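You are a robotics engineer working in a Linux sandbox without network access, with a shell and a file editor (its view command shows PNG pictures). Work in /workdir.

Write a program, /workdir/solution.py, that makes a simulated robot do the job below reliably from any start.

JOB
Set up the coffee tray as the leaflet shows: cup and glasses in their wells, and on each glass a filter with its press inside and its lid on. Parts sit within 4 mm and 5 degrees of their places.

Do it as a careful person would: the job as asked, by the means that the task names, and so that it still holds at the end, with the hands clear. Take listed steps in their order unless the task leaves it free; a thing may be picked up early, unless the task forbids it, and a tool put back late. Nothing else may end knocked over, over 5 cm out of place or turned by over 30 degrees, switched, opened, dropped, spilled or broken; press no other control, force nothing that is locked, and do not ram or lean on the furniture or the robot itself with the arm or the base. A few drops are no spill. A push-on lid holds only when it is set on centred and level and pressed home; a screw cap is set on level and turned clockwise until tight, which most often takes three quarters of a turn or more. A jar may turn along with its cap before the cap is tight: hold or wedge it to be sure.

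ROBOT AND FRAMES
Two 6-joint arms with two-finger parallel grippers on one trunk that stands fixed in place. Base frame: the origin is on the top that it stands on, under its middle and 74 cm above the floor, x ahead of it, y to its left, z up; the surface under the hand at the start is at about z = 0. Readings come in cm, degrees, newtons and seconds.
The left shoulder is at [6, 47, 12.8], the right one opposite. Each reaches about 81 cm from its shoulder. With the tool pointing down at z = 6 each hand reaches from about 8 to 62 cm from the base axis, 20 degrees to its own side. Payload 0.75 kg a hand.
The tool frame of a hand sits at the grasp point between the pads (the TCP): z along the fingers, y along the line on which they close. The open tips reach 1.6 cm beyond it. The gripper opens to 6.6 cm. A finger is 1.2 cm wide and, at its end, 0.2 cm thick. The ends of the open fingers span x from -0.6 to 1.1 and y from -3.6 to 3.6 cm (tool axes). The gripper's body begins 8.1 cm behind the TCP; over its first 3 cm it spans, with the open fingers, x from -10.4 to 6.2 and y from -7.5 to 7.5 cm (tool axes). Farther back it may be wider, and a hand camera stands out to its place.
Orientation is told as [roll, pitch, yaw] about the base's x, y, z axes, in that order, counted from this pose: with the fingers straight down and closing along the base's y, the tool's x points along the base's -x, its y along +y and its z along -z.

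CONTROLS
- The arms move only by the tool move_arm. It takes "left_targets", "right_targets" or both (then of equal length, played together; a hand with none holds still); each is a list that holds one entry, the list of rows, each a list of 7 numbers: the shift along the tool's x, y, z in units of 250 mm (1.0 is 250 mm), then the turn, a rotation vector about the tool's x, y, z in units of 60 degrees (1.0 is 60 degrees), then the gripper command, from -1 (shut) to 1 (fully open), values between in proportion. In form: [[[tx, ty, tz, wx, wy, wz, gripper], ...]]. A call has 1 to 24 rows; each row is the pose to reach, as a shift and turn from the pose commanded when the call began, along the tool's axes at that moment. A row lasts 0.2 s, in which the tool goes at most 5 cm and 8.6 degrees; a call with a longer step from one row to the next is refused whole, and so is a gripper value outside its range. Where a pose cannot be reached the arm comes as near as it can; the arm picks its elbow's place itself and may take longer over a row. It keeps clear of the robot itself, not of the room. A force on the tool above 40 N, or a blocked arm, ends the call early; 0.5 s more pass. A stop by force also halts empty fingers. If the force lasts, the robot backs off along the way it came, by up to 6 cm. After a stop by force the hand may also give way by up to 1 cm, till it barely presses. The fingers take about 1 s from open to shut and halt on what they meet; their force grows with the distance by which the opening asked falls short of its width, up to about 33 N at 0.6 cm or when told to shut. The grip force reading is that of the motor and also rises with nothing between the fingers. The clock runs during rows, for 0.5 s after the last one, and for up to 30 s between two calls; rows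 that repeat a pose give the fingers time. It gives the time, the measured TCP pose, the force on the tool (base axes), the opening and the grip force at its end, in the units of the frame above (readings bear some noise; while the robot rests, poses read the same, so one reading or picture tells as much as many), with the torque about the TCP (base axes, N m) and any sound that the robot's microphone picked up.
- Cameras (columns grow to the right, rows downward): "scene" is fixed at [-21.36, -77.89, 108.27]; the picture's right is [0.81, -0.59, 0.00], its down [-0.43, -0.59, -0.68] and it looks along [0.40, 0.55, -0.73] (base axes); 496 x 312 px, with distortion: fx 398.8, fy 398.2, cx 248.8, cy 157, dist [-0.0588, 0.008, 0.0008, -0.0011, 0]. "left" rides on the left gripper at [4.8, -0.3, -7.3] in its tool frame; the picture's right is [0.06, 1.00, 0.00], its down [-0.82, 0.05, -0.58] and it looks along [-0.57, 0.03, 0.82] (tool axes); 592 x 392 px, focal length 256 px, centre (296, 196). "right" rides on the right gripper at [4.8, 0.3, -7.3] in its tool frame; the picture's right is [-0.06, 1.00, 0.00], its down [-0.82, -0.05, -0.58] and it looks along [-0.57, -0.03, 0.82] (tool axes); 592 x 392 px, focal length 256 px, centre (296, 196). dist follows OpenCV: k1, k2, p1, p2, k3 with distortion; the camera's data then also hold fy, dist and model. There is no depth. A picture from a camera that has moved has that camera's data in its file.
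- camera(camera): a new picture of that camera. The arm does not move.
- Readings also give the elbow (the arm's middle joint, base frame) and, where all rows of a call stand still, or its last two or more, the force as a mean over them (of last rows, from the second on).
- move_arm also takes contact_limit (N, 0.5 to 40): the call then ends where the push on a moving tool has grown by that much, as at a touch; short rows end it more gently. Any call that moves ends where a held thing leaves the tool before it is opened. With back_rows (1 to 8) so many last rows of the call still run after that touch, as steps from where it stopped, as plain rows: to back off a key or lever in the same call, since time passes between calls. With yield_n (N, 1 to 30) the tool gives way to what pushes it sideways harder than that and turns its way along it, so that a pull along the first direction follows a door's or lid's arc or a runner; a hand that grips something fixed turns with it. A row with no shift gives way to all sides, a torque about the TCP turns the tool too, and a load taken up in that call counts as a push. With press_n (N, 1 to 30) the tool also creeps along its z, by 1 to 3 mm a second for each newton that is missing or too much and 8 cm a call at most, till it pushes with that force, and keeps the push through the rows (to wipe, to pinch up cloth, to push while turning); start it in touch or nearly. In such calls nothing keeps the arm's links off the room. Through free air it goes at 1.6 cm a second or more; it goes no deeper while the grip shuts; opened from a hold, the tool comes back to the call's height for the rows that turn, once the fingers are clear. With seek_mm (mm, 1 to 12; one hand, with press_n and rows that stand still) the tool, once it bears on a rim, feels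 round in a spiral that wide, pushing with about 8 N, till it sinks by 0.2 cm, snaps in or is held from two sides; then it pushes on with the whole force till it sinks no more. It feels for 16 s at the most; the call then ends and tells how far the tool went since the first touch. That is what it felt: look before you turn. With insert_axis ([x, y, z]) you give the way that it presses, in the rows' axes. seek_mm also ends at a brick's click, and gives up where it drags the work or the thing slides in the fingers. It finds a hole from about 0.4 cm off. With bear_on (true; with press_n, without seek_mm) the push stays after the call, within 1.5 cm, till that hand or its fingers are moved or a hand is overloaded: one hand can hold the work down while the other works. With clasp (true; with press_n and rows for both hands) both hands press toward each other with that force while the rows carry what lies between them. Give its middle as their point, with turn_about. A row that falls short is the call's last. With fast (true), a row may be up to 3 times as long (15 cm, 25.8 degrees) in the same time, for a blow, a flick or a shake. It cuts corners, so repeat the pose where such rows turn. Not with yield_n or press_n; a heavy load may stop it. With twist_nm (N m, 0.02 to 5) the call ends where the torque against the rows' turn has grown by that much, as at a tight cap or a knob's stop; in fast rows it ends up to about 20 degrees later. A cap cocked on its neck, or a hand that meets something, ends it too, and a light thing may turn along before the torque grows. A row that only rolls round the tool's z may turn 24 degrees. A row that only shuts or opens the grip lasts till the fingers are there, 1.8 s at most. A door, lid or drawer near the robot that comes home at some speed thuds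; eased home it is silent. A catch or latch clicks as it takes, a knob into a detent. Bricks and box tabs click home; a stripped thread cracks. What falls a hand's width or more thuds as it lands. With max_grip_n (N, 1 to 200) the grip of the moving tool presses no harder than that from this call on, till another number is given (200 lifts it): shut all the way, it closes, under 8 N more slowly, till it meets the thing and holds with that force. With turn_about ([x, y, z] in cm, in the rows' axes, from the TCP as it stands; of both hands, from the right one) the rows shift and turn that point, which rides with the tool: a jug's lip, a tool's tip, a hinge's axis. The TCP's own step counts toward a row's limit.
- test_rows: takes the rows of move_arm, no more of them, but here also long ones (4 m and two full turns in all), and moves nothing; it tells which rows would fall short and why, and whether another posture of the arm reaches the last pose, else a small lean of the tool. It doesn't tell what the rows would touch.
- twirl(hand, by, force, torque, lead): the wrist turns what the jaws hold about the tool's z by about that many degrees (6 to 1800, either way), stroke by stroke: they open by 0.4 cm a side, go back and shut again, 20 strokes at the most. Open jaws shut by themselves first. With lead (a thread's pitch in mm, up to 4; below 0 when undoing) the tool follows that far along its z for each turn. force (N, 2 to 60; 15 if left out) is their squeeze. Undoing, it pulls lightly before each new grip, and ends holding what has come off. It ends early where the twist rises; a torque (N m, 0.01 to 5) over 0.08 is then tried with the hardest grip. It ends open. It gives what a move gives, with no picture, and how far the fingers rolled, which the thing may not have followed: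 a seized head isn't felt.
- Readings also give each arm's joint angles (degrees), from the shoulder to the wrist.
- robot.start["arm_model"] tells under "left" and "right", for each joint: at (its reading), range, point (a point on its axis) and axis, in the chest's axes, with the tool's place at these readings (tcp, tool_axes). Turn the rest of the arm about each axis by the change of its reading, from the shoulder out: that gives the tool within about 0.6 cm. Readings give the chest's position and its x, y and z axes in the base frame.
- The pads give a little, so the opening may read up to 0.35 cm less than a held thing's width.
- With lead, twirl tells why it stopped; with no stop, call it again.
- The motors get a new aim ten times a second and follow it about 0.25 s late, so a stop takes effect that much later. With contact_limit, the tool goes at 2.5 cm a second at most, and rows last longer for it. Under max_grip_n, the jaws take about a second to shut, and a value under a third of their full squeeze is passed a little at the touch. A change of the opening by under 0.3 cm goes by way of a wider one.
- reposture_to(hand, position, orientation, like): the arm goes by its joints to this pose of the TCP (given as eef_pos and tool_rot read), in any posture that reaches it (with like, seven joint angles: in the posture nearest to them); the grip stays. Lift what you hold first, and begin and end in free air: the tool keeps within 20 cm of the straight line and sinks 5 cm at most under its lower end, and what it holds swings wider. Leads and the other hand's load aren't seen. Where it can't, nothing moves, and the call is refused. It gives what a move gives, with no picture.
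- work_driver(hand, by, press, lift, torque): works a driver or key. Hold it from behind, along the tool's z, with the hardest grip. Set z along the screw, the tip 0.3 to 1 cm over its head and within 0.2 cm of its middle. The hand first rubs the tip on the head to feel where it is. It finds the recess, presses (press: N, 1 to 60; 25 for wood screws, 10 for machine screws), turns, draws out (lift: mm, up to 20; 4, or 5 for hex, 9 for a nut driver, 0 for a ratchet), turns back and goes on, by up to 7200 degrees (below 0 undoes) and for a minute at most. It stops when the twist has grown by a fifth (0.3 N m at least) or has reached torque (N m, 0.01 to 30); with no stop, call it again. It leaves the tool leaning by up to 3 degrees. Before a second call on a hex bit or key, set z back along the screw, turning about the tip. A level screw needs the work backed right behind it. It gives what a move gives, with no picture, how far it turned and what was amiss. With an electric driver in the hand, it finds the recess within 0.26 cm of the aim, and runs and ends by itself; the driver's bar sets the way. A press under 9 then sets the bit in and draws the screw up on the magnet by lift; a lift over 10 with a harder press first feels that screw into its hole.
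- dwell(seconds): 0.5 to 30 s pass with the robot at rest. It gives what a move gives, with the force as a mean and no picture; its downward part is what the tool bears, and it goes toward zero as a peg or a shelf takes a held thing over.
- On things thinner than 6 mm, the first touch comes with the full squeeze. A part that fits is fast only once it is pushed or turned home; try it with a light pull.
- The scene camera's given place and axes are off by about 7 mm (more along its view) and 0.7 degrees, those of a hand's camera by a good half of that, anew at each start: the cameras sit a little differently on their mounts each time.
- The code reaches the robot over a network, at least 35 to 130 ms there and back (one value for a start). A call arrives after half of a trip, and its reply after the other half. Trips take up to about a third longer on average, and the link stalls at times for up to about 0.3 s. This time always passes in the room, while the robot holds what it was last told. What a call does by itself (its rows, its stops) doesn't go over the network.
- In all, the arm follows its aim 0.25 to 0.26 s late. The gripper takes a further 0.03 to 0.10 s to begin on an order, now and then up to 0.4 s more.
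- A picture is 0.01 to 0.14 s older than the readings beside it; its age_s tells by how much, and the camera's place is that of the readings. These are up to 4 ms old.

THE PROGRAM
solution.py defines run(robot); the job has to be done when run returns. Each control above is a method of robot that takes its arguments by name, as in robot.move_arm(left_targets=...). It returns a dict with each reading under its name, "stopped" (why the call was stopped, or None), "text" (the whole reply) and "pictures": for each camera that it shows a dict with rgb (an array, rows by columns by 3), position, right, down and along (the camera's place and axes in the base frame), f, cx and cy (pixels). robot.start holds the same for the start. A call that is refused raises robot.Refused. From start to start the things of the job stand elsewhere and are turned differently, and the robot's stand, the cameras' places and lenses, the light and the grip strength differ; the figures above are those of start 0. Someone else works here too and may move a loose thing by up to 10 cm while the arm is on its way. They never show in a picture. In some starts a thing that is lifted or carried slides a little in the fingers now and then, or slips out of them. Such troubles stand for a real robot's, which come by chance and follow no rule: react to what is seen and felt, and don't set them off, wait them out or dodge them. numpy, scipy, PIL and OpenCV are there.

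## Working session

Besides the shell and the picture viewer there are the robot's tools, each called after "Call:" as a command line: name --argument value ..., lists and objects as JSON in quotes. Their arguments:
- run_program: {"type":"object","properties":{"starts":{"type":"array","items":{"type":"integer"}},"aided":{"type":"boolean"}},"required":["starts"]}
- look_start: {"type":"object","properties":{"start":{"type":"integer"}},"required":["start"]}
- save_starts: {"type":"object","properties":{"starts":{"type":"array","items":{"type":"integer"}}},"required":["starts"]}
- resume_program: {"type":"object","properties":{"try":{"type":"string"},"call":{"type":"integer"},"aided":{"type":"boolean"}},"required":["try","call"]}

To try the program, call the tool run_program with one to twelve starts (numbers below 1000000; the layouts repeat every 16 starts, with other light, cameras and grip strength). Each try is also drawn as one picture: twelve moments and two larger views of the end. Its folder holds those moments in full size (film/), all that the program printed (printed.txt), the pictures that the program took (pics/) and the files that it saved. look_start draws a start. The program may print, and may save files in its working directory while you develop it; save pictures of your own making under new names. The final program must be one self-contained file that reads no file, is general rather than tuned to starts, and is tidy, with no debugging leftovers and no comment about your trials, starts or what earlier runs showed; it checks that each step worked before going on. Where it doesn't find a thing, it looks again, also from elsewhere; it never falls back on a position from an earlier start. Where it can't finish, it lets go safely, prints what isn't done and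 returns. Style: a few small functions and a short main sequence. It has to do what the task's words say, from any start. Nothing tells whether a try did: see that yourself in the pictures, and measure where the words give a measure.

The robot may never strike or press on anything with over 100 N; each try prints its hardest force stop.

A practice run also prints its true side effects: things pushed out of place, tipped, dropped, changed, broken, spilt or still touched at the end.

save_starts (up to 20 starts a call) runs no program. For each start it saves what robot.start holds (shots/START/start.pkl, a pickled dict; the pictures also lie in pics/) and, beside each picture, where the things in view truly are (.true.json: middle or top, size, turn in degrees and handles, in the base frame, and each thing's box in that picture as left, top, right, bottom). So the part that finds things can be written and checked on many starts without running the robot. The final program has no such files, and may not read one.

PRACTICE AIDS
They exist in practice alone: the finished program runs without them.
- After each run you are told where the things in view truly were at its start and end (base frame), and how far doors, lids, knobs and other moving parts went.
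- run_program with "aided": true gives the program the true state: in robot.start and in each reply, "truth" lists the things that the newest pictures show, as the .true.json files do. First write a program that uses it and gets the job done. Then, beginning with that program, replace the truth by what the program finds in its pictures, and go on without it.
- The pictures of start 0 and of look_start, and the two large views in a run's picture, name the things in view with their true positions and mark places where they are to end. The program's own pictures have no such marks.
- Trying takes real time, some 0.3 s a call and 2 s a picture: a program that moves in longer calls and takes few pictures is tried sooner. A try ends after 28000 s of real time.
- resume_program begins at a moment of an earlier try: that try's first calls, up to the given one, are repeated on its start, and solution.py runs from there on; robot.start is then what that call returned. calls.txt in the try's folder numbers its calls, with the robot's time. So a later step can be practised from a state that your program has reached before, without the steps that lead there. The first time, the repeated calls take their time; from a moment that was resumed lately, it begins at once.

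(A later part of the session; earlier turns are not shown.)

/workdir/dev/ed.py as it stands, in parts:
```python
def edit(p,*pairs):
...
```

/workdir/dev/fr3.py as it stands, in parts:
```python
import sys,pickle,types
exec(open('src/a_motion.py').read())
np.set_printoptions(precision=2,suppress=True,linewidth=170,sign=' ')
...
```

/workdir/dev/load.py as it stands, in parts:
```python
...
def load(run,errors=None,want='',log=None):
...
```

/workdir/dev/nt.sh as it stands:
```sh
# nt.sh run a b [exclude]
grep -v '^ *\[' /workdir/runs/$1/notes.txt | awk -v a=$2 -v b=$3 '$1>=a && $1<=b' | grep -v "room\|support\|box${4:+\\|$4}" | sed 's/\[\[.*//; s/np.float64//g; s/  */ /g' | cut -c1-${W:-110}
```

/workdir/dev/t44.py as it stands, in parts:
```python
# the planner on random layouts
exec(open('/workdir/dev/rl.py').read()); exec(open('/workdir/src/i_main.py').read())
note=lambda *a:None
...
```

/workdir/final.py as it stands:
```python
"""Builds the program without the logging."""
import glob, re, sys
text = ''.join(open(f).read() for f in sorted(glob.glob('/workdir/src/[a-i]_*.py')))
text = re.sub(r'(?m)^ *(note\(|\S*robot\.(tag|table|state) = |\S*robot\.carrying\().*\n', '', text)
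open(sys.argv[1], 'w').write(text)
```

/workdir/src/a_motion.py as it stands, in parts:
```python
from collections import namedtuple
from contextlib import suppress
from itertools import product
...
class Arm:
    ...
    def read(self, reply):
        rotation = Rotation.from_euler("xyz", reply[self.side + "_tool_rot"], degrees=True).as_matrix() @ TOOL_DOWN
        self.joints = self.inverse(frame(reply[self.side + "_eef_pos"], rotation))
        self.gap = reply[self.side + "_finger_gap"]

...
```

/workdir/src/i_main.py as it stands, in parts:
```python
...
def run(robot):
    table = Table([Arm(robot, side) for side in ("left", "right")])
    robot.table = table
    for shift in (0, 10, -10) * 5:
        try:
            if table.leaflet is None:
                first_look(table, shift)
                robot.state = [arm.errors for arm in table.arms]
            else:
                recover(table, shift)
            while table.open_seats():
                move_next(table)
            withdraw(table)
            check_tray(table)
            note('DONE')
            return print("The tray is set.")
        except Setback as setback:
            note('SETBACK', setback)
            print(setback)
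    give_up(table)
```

Call:
run_program --starts '[61,73,104,111,82,83,84,85,86,87,88,89]' --aided true

```text
start 61: the program ran to its end; ended at 606 s after 417 calls; force stops 0; side effects: none; picture: runs/029_start61/film.png
truly, at the start (base frame, cm): coffee tray middle [41.1, -4.7, 0.8], turned -93.0 degrees; coffee glass middle [53.4, 24.3, 3.9], turned -144.0 degrees; coffee filter middle [20.2, 1.1, 2.9], turned 25.0 degrees; filter press middle [37.8, 24.8, 1.9], turned 93.0 degrees; filter lid middle [33.4, 36.8, 1.7], turned 69.0 degrees; coffee glass middle [56.2, -40.8, 3.9], turned -61.0 degrees; coffee filter middle [27.0, -38.1, 2.9], turned -122.0 degrees; filter press middle [40.2, -30.0, 1.9], turned 28.0 degrees; filter lid middle [52.8, -25.2, 1.7], turned 4.0 degrees; green tea cup middle [18.4, -15.5, 2.2], turned -52.0 degrees; leaflet middle [70.3, -6.9, 13.3], turned -94.0 degrees
truly, at the end (base frame, cm): coffee tray middle [41.1, -4.7, 0.8], turned -93.0 degrees; coffee glass middle [42.6, 3.8, 4.7], turned -171.0 degrees; coffee filter middle [42.5, 3.7, 10.8], turned 48.0 degrees; filter lid middle [42.4, 3.6, 14.7], turned 38.0 degrees; coffee glass middle [41.7, -13.2, 4.7], turned -25.0 degrees; coffee filter middle [41.8, -13.1, 10.8], turned -81.0 degrees; filter lid middle [41.8, -13.2, 14.7], turned 28.0 degrees; green tea cup middle [38.4, -4.5, 3.0], turned -68.0 degrees
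the filter is not where it was
The tray is set.

start 73: the program ran to its end; ended at 665 s after 438 calls; force stops 0; side effects: none; picture: runs/029_start73/film.png
truly, at the start (base frame, cm): coffee tray middle [25.5, 3.4, 0.8], turned -89.0 degrees; coffee glass middle [31.4, 48.9, 3.9], turned -56.0 degrees; coffee filter middle [5.2, 22.5, 2.9], turned 117.0 degrees; filter press middle [37.9, 17.8, 1.9], turned 72.0 degrees; filter lid middle [30.3, 25.9, 1.7], turned 102.0 degrees; coffee glass middle [38.0, -23.0, 3.9], turned -137.0 degrees; coffee filter middle [49.9, -24.7, 2.9], turned 174.0 degrees; filter press middle [29.2, -15.7, 1.9], turned -79.0 degrees; filter lid middle [28.0, -24.2, 1.7], turned -113.0 degrees; green tea cup middle [11.0, -3.1, 2.2], turned 27.0 degrees; leaflet middle [59.2, 2.5, 13.3], turned -90.0 degrees
truly, at the end (base frame, cm): coffee tray middle [25.5, 3.4, 0.8], turned -89.0 degrees; coffee glass middle [26.4, 11.9, 4.7], turned -119.0 degrees; coffee filter middle [26.3, 11.8, 10.8], turned 149.0 degrees; filter lid middle [26.2, 11.8, 14.7], turned 80.0 degrees; coffee glass middle [26.6, -5.0, 4.7], turned -110.0 degrees; coffee filter middle [26.5, -4.9, 10.8], turned -155.0 degrees; filter lid middle [26.4, -5.0, 14.7], turned -101.0 degrees; green tea cup middle [22.7, 3.5, 3.0], turned 21.0 degrees
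the filter slipped out of the fingers
The tray is set.

start 104: the program ran to its end; ended at 722 s after 456 calls; force stops 0; side effects: none; picture: runs/029_start104/film.png
truly, at the start (base frame, cm): coffee tray middle [31.2, 4.5, 0.8], turned -96.0 degrees; coffee glass middle [51.0, 31.4, 3.9], turned 21.0 degrees; coffee filter middle [15.0, 19.8, 2.9], turned -164.0 degrees; filter press middle [36.6, 28.9, 1.9], turned 104.0 degrees; filter lid middle [12.0, 34.7, 1.7], turned -82.0 degrees; coffee glass middle [6.9, -10.6, 3.9], turned -156.0 degrees; coffee filter middle [18.6, -30.7, 2.9], turned 9.0 degrees; filter press middle [37.4, -24.7, 1.9], turned 128.0 degrees; filter lid middle [45.8, -27.2, 1.7], turned -167.0 degrees; green tea cup middle [18.7, -18.6, 2.2], turned -119.0 degrees; leaflet middle [59.3, 3.8, 13.3], turned -92.0 degrees
truly, at the end (base frame, cm): coffee tray middle [31.2, 4.5, 0.8], turned -96.0 degrees; coffee glass middle [33.0, 12.9, 4.7], turned 116.0 degrees; coffee filter middle [32.9, 12.9, 10.8], turned -146.0 degrees; filter lid middle [32.9, 12.9, 14.7], turned -69.0 degrees; coffee glass middle [31.4, -4.0, 4.7], turned 176.0 degrees; coffee filter middle [31.5, -3.9, 10.8], turned 18.0 degrees; filter lid middle [31.4, -4.0, 14.7], turned -137.0 degrees; green tea cup middle [28.3, 4.9, 3.0], turned -122.0 degrees
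the glass slipped out of the fingers
The tray is set.

start 111: the program ran to its end; ended at 572 s after 371 calls; force stops 0; side effects: none; picture: runs/029_start111/film.png
truly, at the start (base frame, cm): coffee tray middle [33.6, -6.8, 0.8], turned -89.0 degrees; coffee glass middle [58.9, 19.2, 3.9], turned 138.0 degrees; coffee filter middle [20.8, 24.6, 2.9], turned 128.0 degrees; filter press middle [45.8, -13.7, 1.9], turned 38.0 degrees; filter lid middle [39.1, 21.6, 1.7], turned -57.0 degrees; coffee glass middle [42.4, -45.2, 3.9], turned -37.0 degrees; coffee filter middle [29.4, -29.2, 2.9], turned -62.0 degrees; filter press middle [45.3, -32.4, 1.9], turned 90.0 degrees; filter lid middle [5.8, -23.1, 1.7], turned 9.0 degrees; green tea cup middle [18.9, 7.5, 2.2], turned -43.0 degrees; leaflet middle [62.6, -13.2, 13.3], turned -91.0 degrees
truly, at the end (base frame, cm): coffee tray middle [33.6, -6.8, 0.8], turned -89.0 degrees; coffee glass middle [34.5, 1.6, 4.7], turned 110.0 degrees; coffee filter middle [34.6, 1.6, 10.8], turned 127.0 degrees; filter lid middle [34.6, 1.7, 14.7], turned -73.0 degrees; coffee glass middle [34.9, -15.2, 4.7], turned 9.0 degrees; coffee filter middle [34.9, -15.2, 10.8], turned -52.0 degrees; filter lid middle [34.9, -15.2, 14.7], turned -33.0 degrees; green tea cup middle [30.8, -6.8, 3.0], turned -67.0 degrees
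The tray is set.

start 82: the program ran to its end; ended at 607 s after 413 calls; force stops 0; side effects: none; picture: runs/029_start82/film.png
truly, at the start (base frame, cm): coffee tray middle [37.8, -6.0, 0.8], turned 162.0 degrees; coffee glass middle [46.2, 14.4, 3.9], turned 91.0 degrees; coffee filter middle [14.1, 3.9, 2.9], turned -8.0 degrees; filter press middle [37.2, 11.3, 1.9], turned -14.0 degrees; filter lid middle [42.4, 38.0, 1.7], turned 98.0 degrees; coffee glass middle [44.6, -26.3, 3.9], turned -174.0 degrees; coffee filter middle [30.3, -23.1, 2.9], turned -91.0 degrees; filter press middle [48.9, -38.5, 1.9], turned 144.0 degrees; filter lid middle [60.1, -26.4, 1.7], turned 167.0 degrees; green tea cup middle [24.4, -35.1, 2.2], turned 15.0 degrees; leaflet middle [67.8, 3.8, 13.3], turned -87.0 degrees
truly, at the end (base frame, cm): coffee tray middle [37.8, -6.0, 0.8], turned 162.0 degrees; coffee glass middle [29.5, -4.4, 4.7], turned 65.0 degrees; coffee filter middle [29.5, -4.3, 10.8], turned -28.0 degrees; filter lid middle [29.6, -4.3, 14.7], turned 42.0 degrees; coffee glass middle [45.5, -9.5, 4.7], turned -164.0 degrees; coffee filter middle [45.4, -9.4, 10.8], turned -94.0 degrees; filter lid middle [45.4, -9.4, 14.7], turned -170.0 degrees; green tea cup middle [38.7, -3.2, 3.0], turned 39.0 degrees
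The tray is set.

start 83: the program ran to its end; ended at 600 s after 405 calls; force stops 0; side effects: none; picture: runs/029_start83/film.png
truly, at the start (base frame, cm): coffee tray middle [27.5, 7.3, 0.8], turned 9.0 degrees; coffee glass middle [37.3, 25.9, 3.9], turned -86.0 degrees; coffee filter middle [24.9, 24.7, 2.9], turned -124.0 degrees; filter press middle [52.5, 32.6, 1.9], turned 80.0 degrees; filter lid middle [11.7, 27.3, 1.7], turned -23.0 degrees; coffee glass middle [51.2, -29.2, 3.9], turned -146.0 degrees; coffee filter middle [26.7, -20.0, 2.9], turned 125.0 degrees; filter press middle [25.0, -32.4, 1.9], turned -91.0 degrees; filter lid middle [35.4, -32.6, 1.7], turned -6.0 degrees; green tea cup middle [4.8, -13.1, 2.2], turned -180.0 degrees; leaflet middle [59.7, 2.7, 13.3], turned -81.0 degrees
truly, at the end (base frame, cm): coffee tray middle [27.5, 7.3, 0.8], turned 9.0 degrees; coffee glass middle [35.8, 9.6, 4.7], turned -104.0 degrees; coffee filter middle [35.6, 9.6, 10.8], turned -127.0 degrees; filter lid middle [35.6, 9.5, 14.7], turned -2.0 degrees; coffee glass middle [19.1, 6.9, 4.7], turned -91.0 degrees; coffee filter middle [19.1, 6.9, 10.8], turned 148.0 degrees; filter lid middle [19.1, 6.8, 14.7], turned 44.0 degrees; green tea cup middle [28.0, 4.5, 3.0], turned -151.0 degrees
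The tray is set.

start 84: the program ran to its end; ended at 579 s after 388 calls; force stops 0; side effects: none; picture: runs/029_start84/film.png
truly, at the start (base frame, cm): coffee tray middle [42.3, -4.8, 0.8], turned -86.0 degrees; coffee glass middle [37.0, 16.9, 3.9], turned -101.0 degrees; coffee filter middle [49.9, 37.8, 2.9], turned -128.0 degrees; filter press middle [45.4, 22.6, 1.9], turned 71.0 degrees; filter lid middle [29.6, 33.1, 1.7], turned 23.0 degrees; coffee glass middle [56.6, -31.4, 3.9], turned 15.0 degrees; coffee filter middle [37.6, -34.9, 2.9], turned 45.0 degrees; filter press middle [24.2, -18.1, 1.9], turned 157.0 degrees; filter lid middle [14.1, -34.5, 1.7], turned -92.0 degrees; green tea cup middle [28.2, 5.7, 2.2], turned 84.0 degrees; leaflet middle [67.5, 4.5, 13.3], turned -90.0 degrees
truly, at the end (base frame, cm): coffee tray middle [42.3, -4.8, 0.8], turned -86.0 degrees; coffee glass middle [42.8, 3.8, 4.7], turned -112.0 degrees; coffee filter middle [42.9, 3.8, 10.8], turned -166.0 degrees; filter lid middle [42.9, 3.9, 14.7], turned 3.0 degrees; coffee glass middle [43.9, -13.1, 4.7], turned 39.0 degrees; coffee filter middle [43.9, -13.2, 10.8], turned 65.0 degrees; filter lid middle [43.9, -13.2, 14.7], turned -109.0 degrees; green tea cup middle [39.5, -4.9, 3.0], turned 69.0 degrees
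the glass is not where it was
The tray is set.

start 85: the program ran to its end; ended at 661 s after 442 calls; force stops 0; side effects: none; picture: runs/029_start85/film.png
truly, at the start (base frame, cm): coffee tray middle [41.2, 1.9, 0.8], turned -91.0 degrees; coffee glass middle [45.3, 24.0, 3.9], turned -45.0 degrees; coffee filter middle [22.2, 21.5, 2.9], turned 100.0 degrees; filter press middle [38.0, 40.9, 1.9], turned -17.0 degrees; filter lid middle [18.7, 34.6, 1.7], turned 51.0 degrees; coffee glass middle [17.3, -30.0, 3.9], turned 119.0 degrees; coffee filter middle [16.5, -14.9, 2.9], turned 152.0 degrees; filter press middle [53.3, 13.9, 1.9], turned -13.0 degrees; filter lid middle [44.6, -24.9, 1.7], turned 57.0 degrees; green tea cup middle [18.8, -4.2, 2.2], turned -70.0 degrees; leaflet middle [68.9, 7.8, 13.3], turned -86.0 degrees
truly, at the end (base frame, cm): coffee tray middle [41.2, 1.9, 0.8], turned -91.0 degrees; coffee glass middle [42.4, 10.3, 4.7], turned -59.0 degrees; coffee filter middle [42.3, 10.4, 10.8], turned 113.0 degrees; filter lid middle [42.3, 10.5, 14.7], turned 57.0 degrees; coffee glass middle [42.0, -6.5, 4.7], turned 111.0 degrees; coffee filter middle [41.9, -6.4, 10.8], turned 131.0 degrees; filter lid middle [41.9, -6.5, 14.7], turned 75.0 degrees; green tea cup middle [38.4, 1.9, 3.0], turned -48.0 degrees
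the press is not where it was
The tray is set.

start 86: the program ran to its end; ended at 558 s after 389 calls; force stops 0; side effects: none; picture: runs/029_start86/film.png
truly, at the start (base frame, cm): coffee tray middle [34.9, 3.0, 0.8], turned -91.0 degrees; coffee glass middle [13.1, 11.3, 3.9], turned -171.0 degrees; coffee filter middle [44.7, 26.0, 2.9], turned -94.0 degrees; filter press middle [11.6, 21.5, 1.9], turned -129.0 degrees; filter lid middle [27.0, 39.3, 1.7], turned -26.0 degrees; coffee glass middle [41.5, -38.6, 3.9], turned -123.0 degrees; coffee filter middle [34.5, -21.7, 2.9], turned -28.0 degrees; filter press middle [47.2, 1.9, 1.9], turned -2.0 degrees; filter lid middle [21.7, -30.7, 1.7], turned -97.0 degrees; green tea cup middle [20.5, -17.8, 2.2], turned 92.0 degrees; leaflet middle [61.7, -2.5, 13.3], turned -91.0 degrees
truly, at the end (base frame, cm): coffee tray middle [34.9, 3.0, 0.8], turned -91.0 degrees; coffee glass middle [36.1, 11.4, 4.7], turned -141.0 degrees; coffee filter middle [36.0, 11.4, 10.8], turned -115.0 degrees; filter lid middle [36.1, 11.4, 14.7], turned -56.0 degrees; coffee glass middle [35.7, -5.4, 4.7], turned -81.0 degrees; coffee filter middle [35.6, -5.4, 10.8], turned -15.0 degrees; filter lid middle [35.5, -5.4, 14.7], turned -85.0 degrees; green tea cup middle [32.1, 3.1, 3.0], turned 92.0 degrees
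The tray is set.

start 87: the program ran to its end; ended at 568 s after 384 calls; force stops 0; side effects: none; picture: runs/029_start87/film.png
truly, at the start (base frame, cm): coffee tray middle [31.9, 3.2, 0.8], turned -86.0 degrees; coffee glass middle [34.5, 24.8, 3.9], turned 64.0 degrees; coffee filter middle [51.8, 30.6, 2.9], turned -96.0 degrees; filter press middle [31.0, 36.9, 1.9], turned -5.0 degrees; filter lid middle [23.7, 24.4, 1.7], turned 95.0 degrees; coffee glass middle [43.7, -35.3, 3.9], turned -172.0 degrees; coffee filter middle [25.6, -25.0, 2.9], turned -167.0 degrees; filter press middle [46.9, -1.2, 1.9], turned 115.0 degrees; filter lid middle [19.5, -42.3, 1.7], turned -31.0 degrees; green tea cup middle [16.9, -4.7, 2.2], turned 108.0 degrees; leaflet middle [63.1, -3.2, 13.3], turned -85.0 degrees
truly, at the end (base frame, cm): coffee tray middle [31.9, 3.2, 0.8], turned -86.0 degrees; coffee glass middle [32.3, 11.7, 4.7], turned 49.0 degrees; coffee filter middle [32.3, 11.8, 10.8], turned -129.0 degrees; filter lid middle [32.2, 11.8, 14.7], turned 94.0 degrees; coffee glass middle [33.6, -5.3, 4.7], turned -133.0 degrees; coffee filter middle [33.5, -5.3, 10.8], turned -159.0 degrees; green tea cup middle [29.2, 2.9, 3.0], turned 124.0 degrees
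The tray is set.

start 88: the program ran to its end; ended at 569 s after 370 calls; force stops 0; side effects: none; picture: runs/029_start88/film.png
truly, at the start (base frame, cm): coffee tray middle [31.2, 4.5, 0.8], turned -96.0 degrees; coffee glass middle [51.0, 31.4, 3.9], turned 21.0 degrees; coffee filter middle [15.0, 19.8, 2.9], turned -164.0 degrees; filter press middle [36.6, 28.9, 1.9], turned 104.0 degrees; filter lid middle [12.0, 34.7, 1.7], turned -82.0 degrees; coffee glass middle [6.9, -10.6, 3.9], turned -156.0 degrees; coffee filter middle [18.6, -30.7, 2.9], turned 9.0 degrees; filter press middle [37.4, -24.7, 1.9], turned 128.0 degrees; filter lid middle [45.8, -27.2, 1.7], turned -167.0 degrees; green tea cup middle [18.7, -18.6, 2.2], turned -119.0 degrees; leaflet middle [59.3, 3.8, 13.3], turned -92.0 degrees
truly, at the end (base frame, cm): coffee tray middle [31.2, 4.5, 0.8], turned -96.0 degrees; coffee glass middle [33.0, 12.8, 4.7], turned -27.0 degrees; coffee filter middle [33.0, 12.7, 10.8], turned -143.0 degrees; filter lid middle [32.9, 12.8, 14.7], turned -69.0 degrees; coffee glass middle [31.3, -4.0, 4.7], turned 176.0 degrees; coffee filter middle [31.2, -4.1, 10.8], turned 18.0 degrees; filter lid middle [31.2, -4.1, 14.7], turned -135.0 degrees; green tea cup middle [28.4, 4.8, 3.0], turned -117.0 degrees
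The tray is set.

start 89: the program ran to its end; ended at 623 s after 416 calls; force stops 0; side effects: none; picture: runs/029_start89/film.png
truly, at the start (base frame, cm): coffee tray middle [25.5, 3.5, 0.8], turned -89.0 degrees; coffee glass middle [31.4, 48.9, 3.9], turned -56.0 degrees; coffee filter middle [5.2, 22.5, 2.9], turned 117.0 degrees; filter press middle [37.9, 17.8, 1.9], turned 72.0 degrees; filter lid middle [30.3, 25.9, 1.7], turned 102.0 degrees; coffee glass middle [38.0, -23.0, 3.9], turned -137.0 degrees; coffee filter middle [49.9, -24.7, 2.9], turned 175.0 degrees; filter press middle [29.2, -15.7, 1.9], turned -79.0 degrees; filter lid middle [28.0, -24.2, 1.7], turned -113.0 degrees; green tea cup middle [11.0, -3.1, 2.2], turned 27.0 degrees; leaflet middle [59.2, 2.5, 13.3], turned -90.0 degrees
truly, at the end (base frame, cm): coffee tray middle [25.5, 3.5, 0.8], turned -89.0 degrees; coffee glass middle [26.4, 12.1, 4.7], turned -120.0 degrees; coffee filter middle [26.3, 12.0, 10.8], turned 149.0 degrees; filter lid middle [26.2, 12.1, 14.7], turned 79.0 degrees; coffee glass middle [26.7, -5.0, 4.7], turned -110.0 degrees; coffee filter middle [26.7, -5.0, 10.8], turned -134.0 degrees; filter lid middle [26.7, -5.1, 14.7], turned -86.0 degrees; green tea cup middle [22.7, 3.4, 3.0], turned 16.0 degrees
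the lid is not where it was
The tray is set.
```

```bash
cd /workdir; python3 final.py /workdir/solution.py; python3 dev/ev.py 029; echo; W=150 sh dev/nt.sh 029_start87 340 400 | grep -v "held\|refine"; echo; grep -n "slipped" -B14 -A22 runs/029_start104/notes.txt | cut -c1-170
```

```text
61 9 g0.6 f2.0 p1.5 l1.5 g0.9 f0.6 p0.6 l2.0 c1.1 | 158  filter is not where it was
73 9 g0.9 f2.3 p2.3 l2.6 g0.5 f1.3 p1.9 l1.9 c1.5 | 175  filter slipped out of the fingers
82 9 g1.2 f1.0 p1.6 l1.9 g1.1 f2.5 p1.9 l2.5 c1.4 | 
83 9 g0.6 f1.4 p2.4 l1.8 g1.6 f1.6 p1.6 l2.2 c0.7 | 
84 9 g1.1 f0.1 p1.1 l0.1 g1.1 f2.0 p2.5 l2.5 c1.0 | 123  glass is not where it was
85 9 g1.3 f2.6 p3.3 l1.9 g1.0 f0.5 p1.7 l1.3 c0.5 | 219  press is not where it was
86 9 g1.3 f1.9 p3.3 l2.8 g1.0 f0.9 p1.9 l1.0 c0.5 | 
87 9 g1.4 f0.9 p1.3 l1.3 g0.5 f0.5 p0.5 l1.2 c1.4 | 
88 9 g0.6 f1.1 p1.1 l1.1 g1.0 f1.7 p1.9 l1.9 c0.2 | 
89 9 g0.6 f0.6 p1.3 l1.3 g1.0 f0.5 p0.5 l1.7 c0.5 | 265  lid is not where it was
104 9 g1.1 f2.5 p1.8 l1.1 g1.0 f1.9 p1.9 l1.9 c1.6 | 129  glass slipped out of the fingers
111 9 g1.7 f1.7 p3.1 l1.7 g1.3 f1.9 p2.6 l1.5 c0.5 | 

342 over 0 [0.13 0.17 0.01]
344 over 1 [ 0.04 -0.01 0.07]
346 down [-0.02 0.02 -0.09] 0.33
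350 sits lid [-0.05 0.05 -0.06] 0.95 0.52
364 sits cup [-0.07 -0.07 0.16] 1.37 0.87
373 sits lid [-0.04 -0.07 -0.02] 0.11 0.78
385 sits lid [-0.05 0.15 0.08] 0.05 0.76
385 DONE

58-111   held [-0.03 -0.01  0.   -0.06  0.28  0.  ] 0.81 5.64
59-111   down [0.04 0.11 0.06] 0.4
60-115   sits glass [0.01 0.05 0.09] 0.32 0.87
61-115 glass left 0 15 0 2.74 None
62-115   room 2.56
63-117   room 3.44
64-121   pin glass [ 0.02 -0.01 -0.01] 0.92
65-121   over 0 [ 0.46 -0.2   0.34]
66-123   pin glass [ 0.   -0.02 -0.  ] 0.88
67-123   over 1 [-0.06  0.06 -0.03]
68-125   pin glass [0.02 0.   0.01] 0.84
69-125   miss [-0.03  0.07  0.08]
70-128   held [ 0.05  0.02  0.06  0.29 -0.28  0.  ] 0.5 5.67
71-128   room 2.51
72:129 SETBACK the glass slipped out of the fingers
73-131   room 6.14
74-170 box (0.45687320828437805, array([31.5,  4.5, 87. ]))
75-170   support lid 2.93
76-170   support filter 2.29
77-170   support filter 1.81
78-170   support lid 1.49
79-170   support press 1.43
80-170   support press 1.4
81-170 again [ 31.59   4.76 265.59] [('lid', [46.8, -26.7]), ('filter', [15.2, 19.8]), ('filter', [19.7, -30.8]), ('lid', [11.8, 34.6]), ('press', [36.6, 29.3]), ('press'
82-170   room 9.19
83-173   room 7.41
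84-175   room 7.0
85-177   room 6.53
86-179   room 7.65
87-180   sits glass [ 0.15 -0.16 -0.01] 1.41 0.09
88-180   size [33.24 13.16  0.8 ] 0.17 [32.4  11.5   4.16] 93.46 [[-0.   -1.    0.07 32.4 ]
89- [-0.06  0.07  1.   11.5 ]
90- [-1.   -0.   -0.06  4.16]
91- [ 0.    0.    0.    1.  ]]
92-180   room 7.04
93-183   room 6.95
94-185   room 7.18
```

View /workdir/runs/029_start87/film.png

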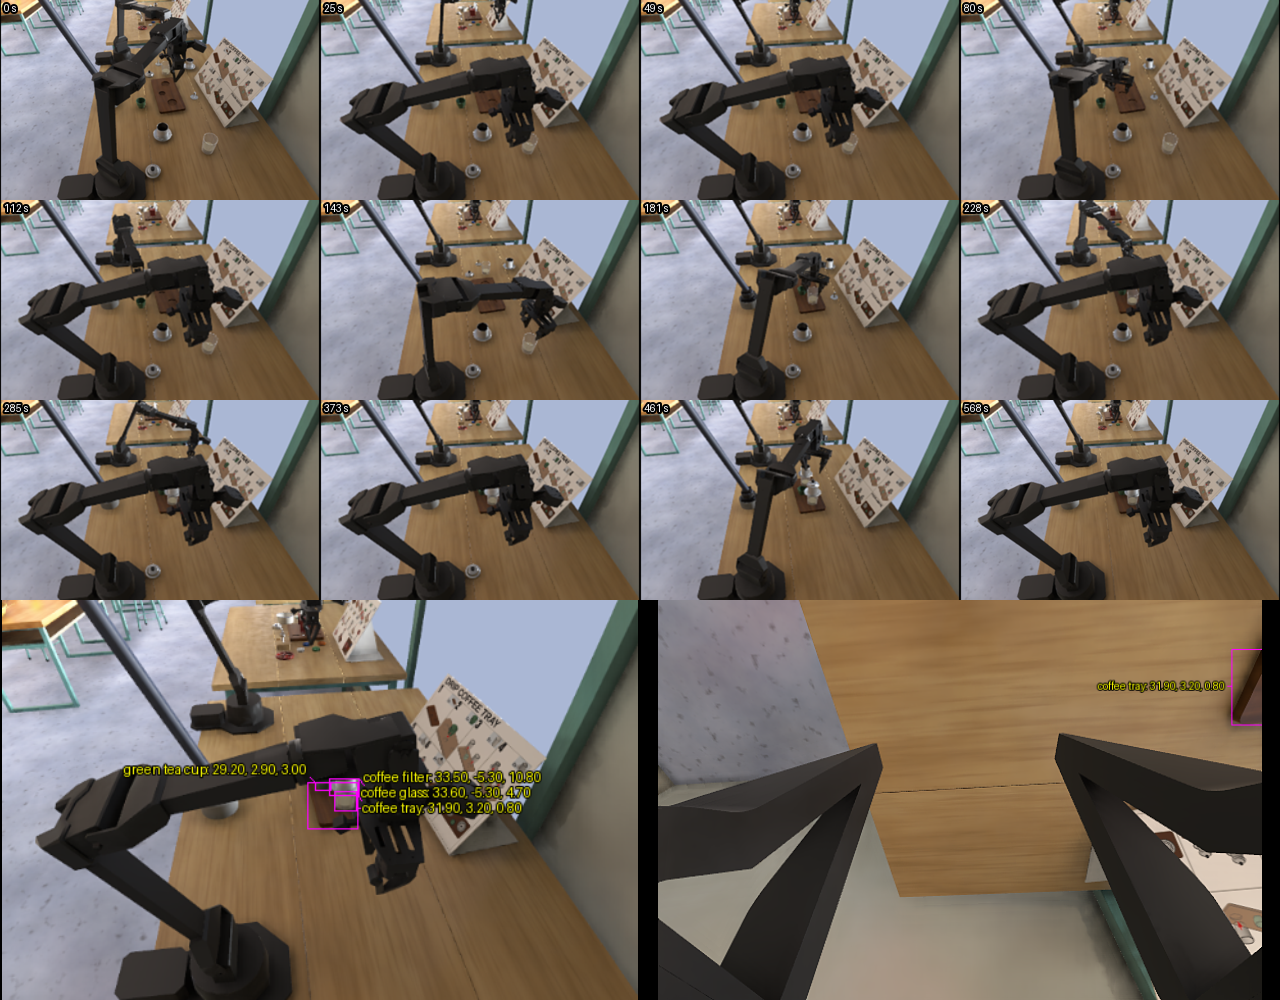

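```bash
cd /workdir; python3 - <<'E'
import glob,json,numpy as np,cv2
run='runs/028_start104'
J=sorted([j for j in glob.glob(run+'/pics/*.json') if '/000_' not in j],key=lambda j:int(j.split('/')[-1].split('_')[0]))
for k,j in enumerate(J[26:90],26):
    c=json.load(open(j)); print(k,j.split('/')[-1][:-5],np.round(c['position']).astype(int).tolist(),end='; ')
E
```

```text
26 073_right [22, -3, 21]; 27 076_right [24, -10, 25]; 28 082_right [17, -24, 17]; 29 084_right [17, -24, 14]; 30 086_right [17, -24, 12]; 31 090_right [17, -24, 15]; 32 092_right [34, -4, 20]; 33 093_right [34, -4, 20]; 34 096_right [16, -2, 13]; 35 109_left [25, 50, 36]; 36 111_left [25, 40, 36]; 37 114_left [19, 31, 36]; 38 116_left [9, 27, 36]; 39 118_left [18, 12, 35]; 40 120_left [29, 18, 35]; 41 123_left [38, 27, 35]; 42 125_left [43, 39, 35]; 43 127_left [43, 53, 35]; 44 131_right [25, -50, 36]; 45 133_right [24, -41, 36]; 46 135_right [18, -32, 36]; 47 137_right [9, -28, 36]; 48 140_right [19, -13, 36]; 49 142_right [30, -19, 35]; 50 144_right [38, -29, 35]; 51 146_right [42, -41, 35]; 52 148_right [42, -54, 36]; 53 154_left [24, 10, 19]; 54 156_left [15, 6, 22]; 55 158_left [13, 14, 19]; 56 161_left [5, 7, 19]; 57 167_left [14, 8, 17]; 58 169_left [14, 8, 15]; 59 171_left [14, 8, 14]; 60 173_left [14, 8, 11]; 61 177_left [14, 9, 15]; 62 179_left [18, 5, 20]; 63 182_left [26, 8, 14]; 64 184_left [26, 8, 13]; 65 186_left [26, 8, 13]; 66 189_left [26, 8, 13]; 67 191_left [26, 8, 13]; 68 193_left [26, 8, 13]; 69 195_left [26, 8, 13]; 70 197_left [26, 8, 13]; 71 200_left [26, 8, 13]; 72 202_left [26, 8, 12]; 73 206_left [26, 8, 16]; 74 212_right [8, -16, 21]; 75 214_right [8, -16, 18]; 76 216_right [8, -17, 18]; 77 218_right [8, -16, 14]; 78 221_right [8, -17, 18]; 79 224_right [36, -14, 22]; 80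 227_right [30, -9, 17]; 81 229_right [30, -9, 16]; 82 231_right [30, -9, 16]; 83 233_right [30, -9, 16]; 84 236_right [30, -9, 16]; 85 238_right [30, -9, 16]; 86 240_right [30, -9, 15]; 87 244_right [30, -9, 20]; 88 249_left [46, 32, 21]; 89 251_left [47, 31, 18]; 
```

```bash
cd /workdir; python3 - <<'E'
import cv2,numpy as np
r='runs/028_start104/pics/'
cv2.imwrite('v.png',np.vstack([np.hstack([cv2.imread(r+a+'.png') for a in p]) for p in (('090_right','092_right'),('093_right','096_right'))]))
E
```

```text
(no output)
```

View /workdir/v.png

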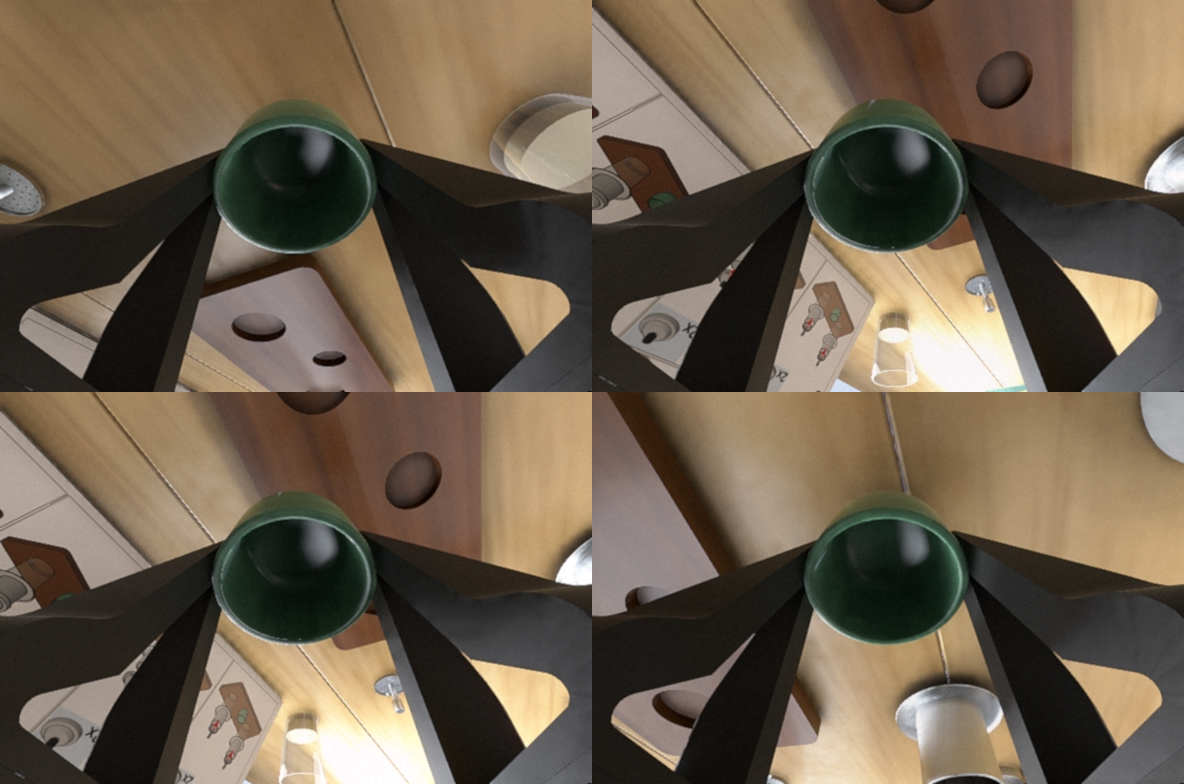

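```bash
cd /workdir; python3 - <<'E'
exec(open('dev/ed.py').read())
edit('src/a_motion.py',("from collections import namedtuple\n",'''"""Sets up the coffee tray: cup and glasses into their wells, then a filter, a press and a lid onto each glass.

Each arm is first calibrated on its own fingers and on the tray. The parts are found with the hand cameras, measured
again from close by and in the fingers, and checked after each step. After a setback the table is looked over anew,
a fallen part is stood up, and the work goes on from there.
"""

from collections import namedtuple
'''))
edit('src/i_main.py',("    for shift in (0, 10, -10) * 5:\n","    for shift in (0, 10, -10) * 5:          # each new attempt looks from other places\n"))
E
python3 final.py /workdir/solution.py; diff dev/final_v1.py solution.py; python3 -c "import solution; print('ok')"; rm -rf __pycache__; cp solution.py dev/final_v2.py; grep -n "#" solution.py | cut -c1-170; tail -68 solution.py
```

```text
0a1,7
> """Sets up the coffee tray: cup and glasses into their wells, then a filter, a press and a lid onto each glass.
> 
> Each arm is first calibrated on its own fingers and on the tray. The parts are found with the hand cameras, measured
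> again from close by and in the fingers, and checked after each step. After a setback the table is looked over anew,
> a fallen part is stood up, and the work goes on from there.
> """
> 
1405c1412
<     for shift in (0, 10, -10) * 5:
---
>     for shift in (0, 10, -10) * 5:          # each new attempt looks from other places
ok
17:# ---------------------------------------------------------------- geometry (cm, degrees)
23:JOINT_LOW = np.array([-170, -98, 28, -100, 20, -165])     # well inside the limits and off the singular postures
76:# ---------------------------------------------------------------- the arms
89:        self.errors = np.zeros(12)        # joint offsets, then the camera's shift and turn on its mount
91:        self.load, self.held = None, None      # the part in the fingers, and its pose in the tool's frame
206:# ---------------------------------------------------------------- pictures
208:LIGHT, GREY = 0, 1                # of a picture's three layers: log brightness, log blue/red, log green/red
209:BY_FINGER, BY_THING = 1, 2        # what hides a pixel
211:WIDE = (20, 14, 9, 5, 3, 2, 2)    # how far, in pixels, the rounds of a fit seek edges
213:                   [-2.8, 0.7, -5.9], [2.2, 4.6, -3.0], [2.2, 4.6, -6.0]])      # corners; y counts from the pad
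272:# An outline is an array of rows [point, direction, contrast]. The contrast weighs the layers so that their sum
273:# grows from the left of the direction to its right, which for a ring is from the inside to the outside.
337:# ---------------------------------------------------------------- the parts
339:METAL, DARK, GLAZE = (0, -0.6, 0), (0.35, 0, 0), (0, 0, -0.6)      # contrasts of edges
341:STEEL = ((-0.45, 0.2, 0.06), (1.0, 0.8, 0.3))                      # a range of colour, less the table's
353:        self.slopes = np.repeat([slopes[:-1], slopes[1:]], list(map(len, rings)), axis=1)     # below and above each edge
380:        self.upright = marks if shiny else [body] + marks         # shiny walls mirror the table and show no edge
497:RIMS = {"press": (0.15, 4.5), "lid": (0.4, 5.9)}                        # the grip of those that lie on their knobs
498:PINCHES = {"press": 1.5, "lid": 2.6}                                    # how far from the axis their edges are pinched
499:COUNTS = {"cup": 1, "glass": 2, "filter": 2, "press": 2, "lid": 2}      # in the leaflet's order
563:# ---------------------------------------------------------------- the tray, and calibrating the arms on it
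567:WELL, TRAY_SIDE = (0.5, 0, 0), (0.2, -0.2, 0.6)      # contrasts of edges
568:RED_WOOD = (0, 4.4, -12.5)                           # weighs the layers: 0 for the table, 1 for the tray
678:# ---------------------------------------------------------------- room to move
680:GRIP_POINT = np.array([0.3, 0.0, 1.2])        # where a part's axis passes between the fingertips
707:        self.failures, self.searched = [], []       # the grips that have failed, and where lost parts were sought
842:# ---------------------------------------------------------------- looking the table over
844:SWEEP = [(0, 21), (30, 21), (60, 21), (90, 21), (80, 40), (60, 40), (40, 40), (20, 40), (0, 40)]     # bearing, radius
845:TRAY_STATIONS = [(6, 19, 0, 0), (4, 13, 65, 0), (10, 12, 0, 18), (4, 13, -65, 0), (9, 17, 0, -14)]   # back, height, twist, lean
945:# ---------------------------------------------------------------- measuring from close by
1009:# ---------------------------------------------------------------- picking and placing
1098:        stretch = max(42 - arm.joints_for(pose)[2], 0)          # with a straight elbow the readings are poor
1151:# ---------------------------------------------------------------- parts that have fallen
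1155:#       up to the first tilt a part falls back onto its foot; at the second it lies at rest
1319:        hide(views, [cup])          # its tea shows, so nothing lies on it
1356:# ---------------------------------------------------------------- the job
1412:    for shift in (0, 10, -10) * 5:          # each new attempt looks from other places
def choose(table):
    """The part to move next and its seat, paired so that all of its kind get there most easily."""
    seats = table.open_seats()
    parts = table.loose(seats[0].kind)
    if len(parts) < len(seats):
        raise Setback(f"a {seats[0].kind} was not found")
    order = min(parts, parts[::-1], key=lambda order: sum(min(plan_move(table, *pair).cost, 30) for pair in zip(order, seats)))
    return order[0], seats[0]


def move_next(table):
    part, seat = choose(table)
    stop = next_stop(table, part, seat)
    plan = plan_move(table, part, stop)
    if plan.arm is None:
        raise Setback(f"the {part.kind} is out of reach")
    for arm in table.arms:
        if arm is not plan.arm and np.linalg.norm((arm.pose - home(arm))[:3, 3]) > 4:
            go(table, arm, home(arm))
    try:
        pick(table, plan.arm, part, plan.first_twist, plan.lean)
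        place(table, plan.arm, stop, plan.last_twist)
    except Setback:
        table.failures.append((part.kind, plan.arm, plan.lean))
        raise


def check_tray(table):
    """See that the cup and the lids, and so all under them, are still in their places."""
    for seat in table.seats:
        if seat.kind in ("cup", "lid"):
            views = look_over(table, table.place_of(seat))
            if views and not sits(seat.kind, table.place_of(seat), views, 1.0):
                table.doubt(seat)
                raise Setback(f"the {seat.kind} is no longer in its place")


def give_up(table):
    """Let go as safely as can be, and tell what is not done."""
    for _ in range(3 if table.leaflet is not None else 0):
        try:
            withdraw(table)
        except Setback as setback:
            print(setback)
    for arm in table.arms:
        if arm.load:
            arm.load = None
            with suppress(Setback):
                arm.grip(OPEN_GAP)
    print("Not in place:", ", ".join(seat.kind for seat in table.seats if not seat.part) or "none, but the last check failed")


def run(robot):
    table = Table([Arm(robot, side) for side in ("left", "right")])
    for shift in (0, 10, -10) * 5:          # each new attempt looks from other places
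        try:
            if table.leaflet is None:
                first_look(table, shift)
            else:
                recover(table, shift)
            while table.open_seats():
                move_next(table)
            withdraw(table)
            check_tray(table)
            return print("The tray is set.")
        except Setback as setback:
            print(setback)
    give_up(table)
```

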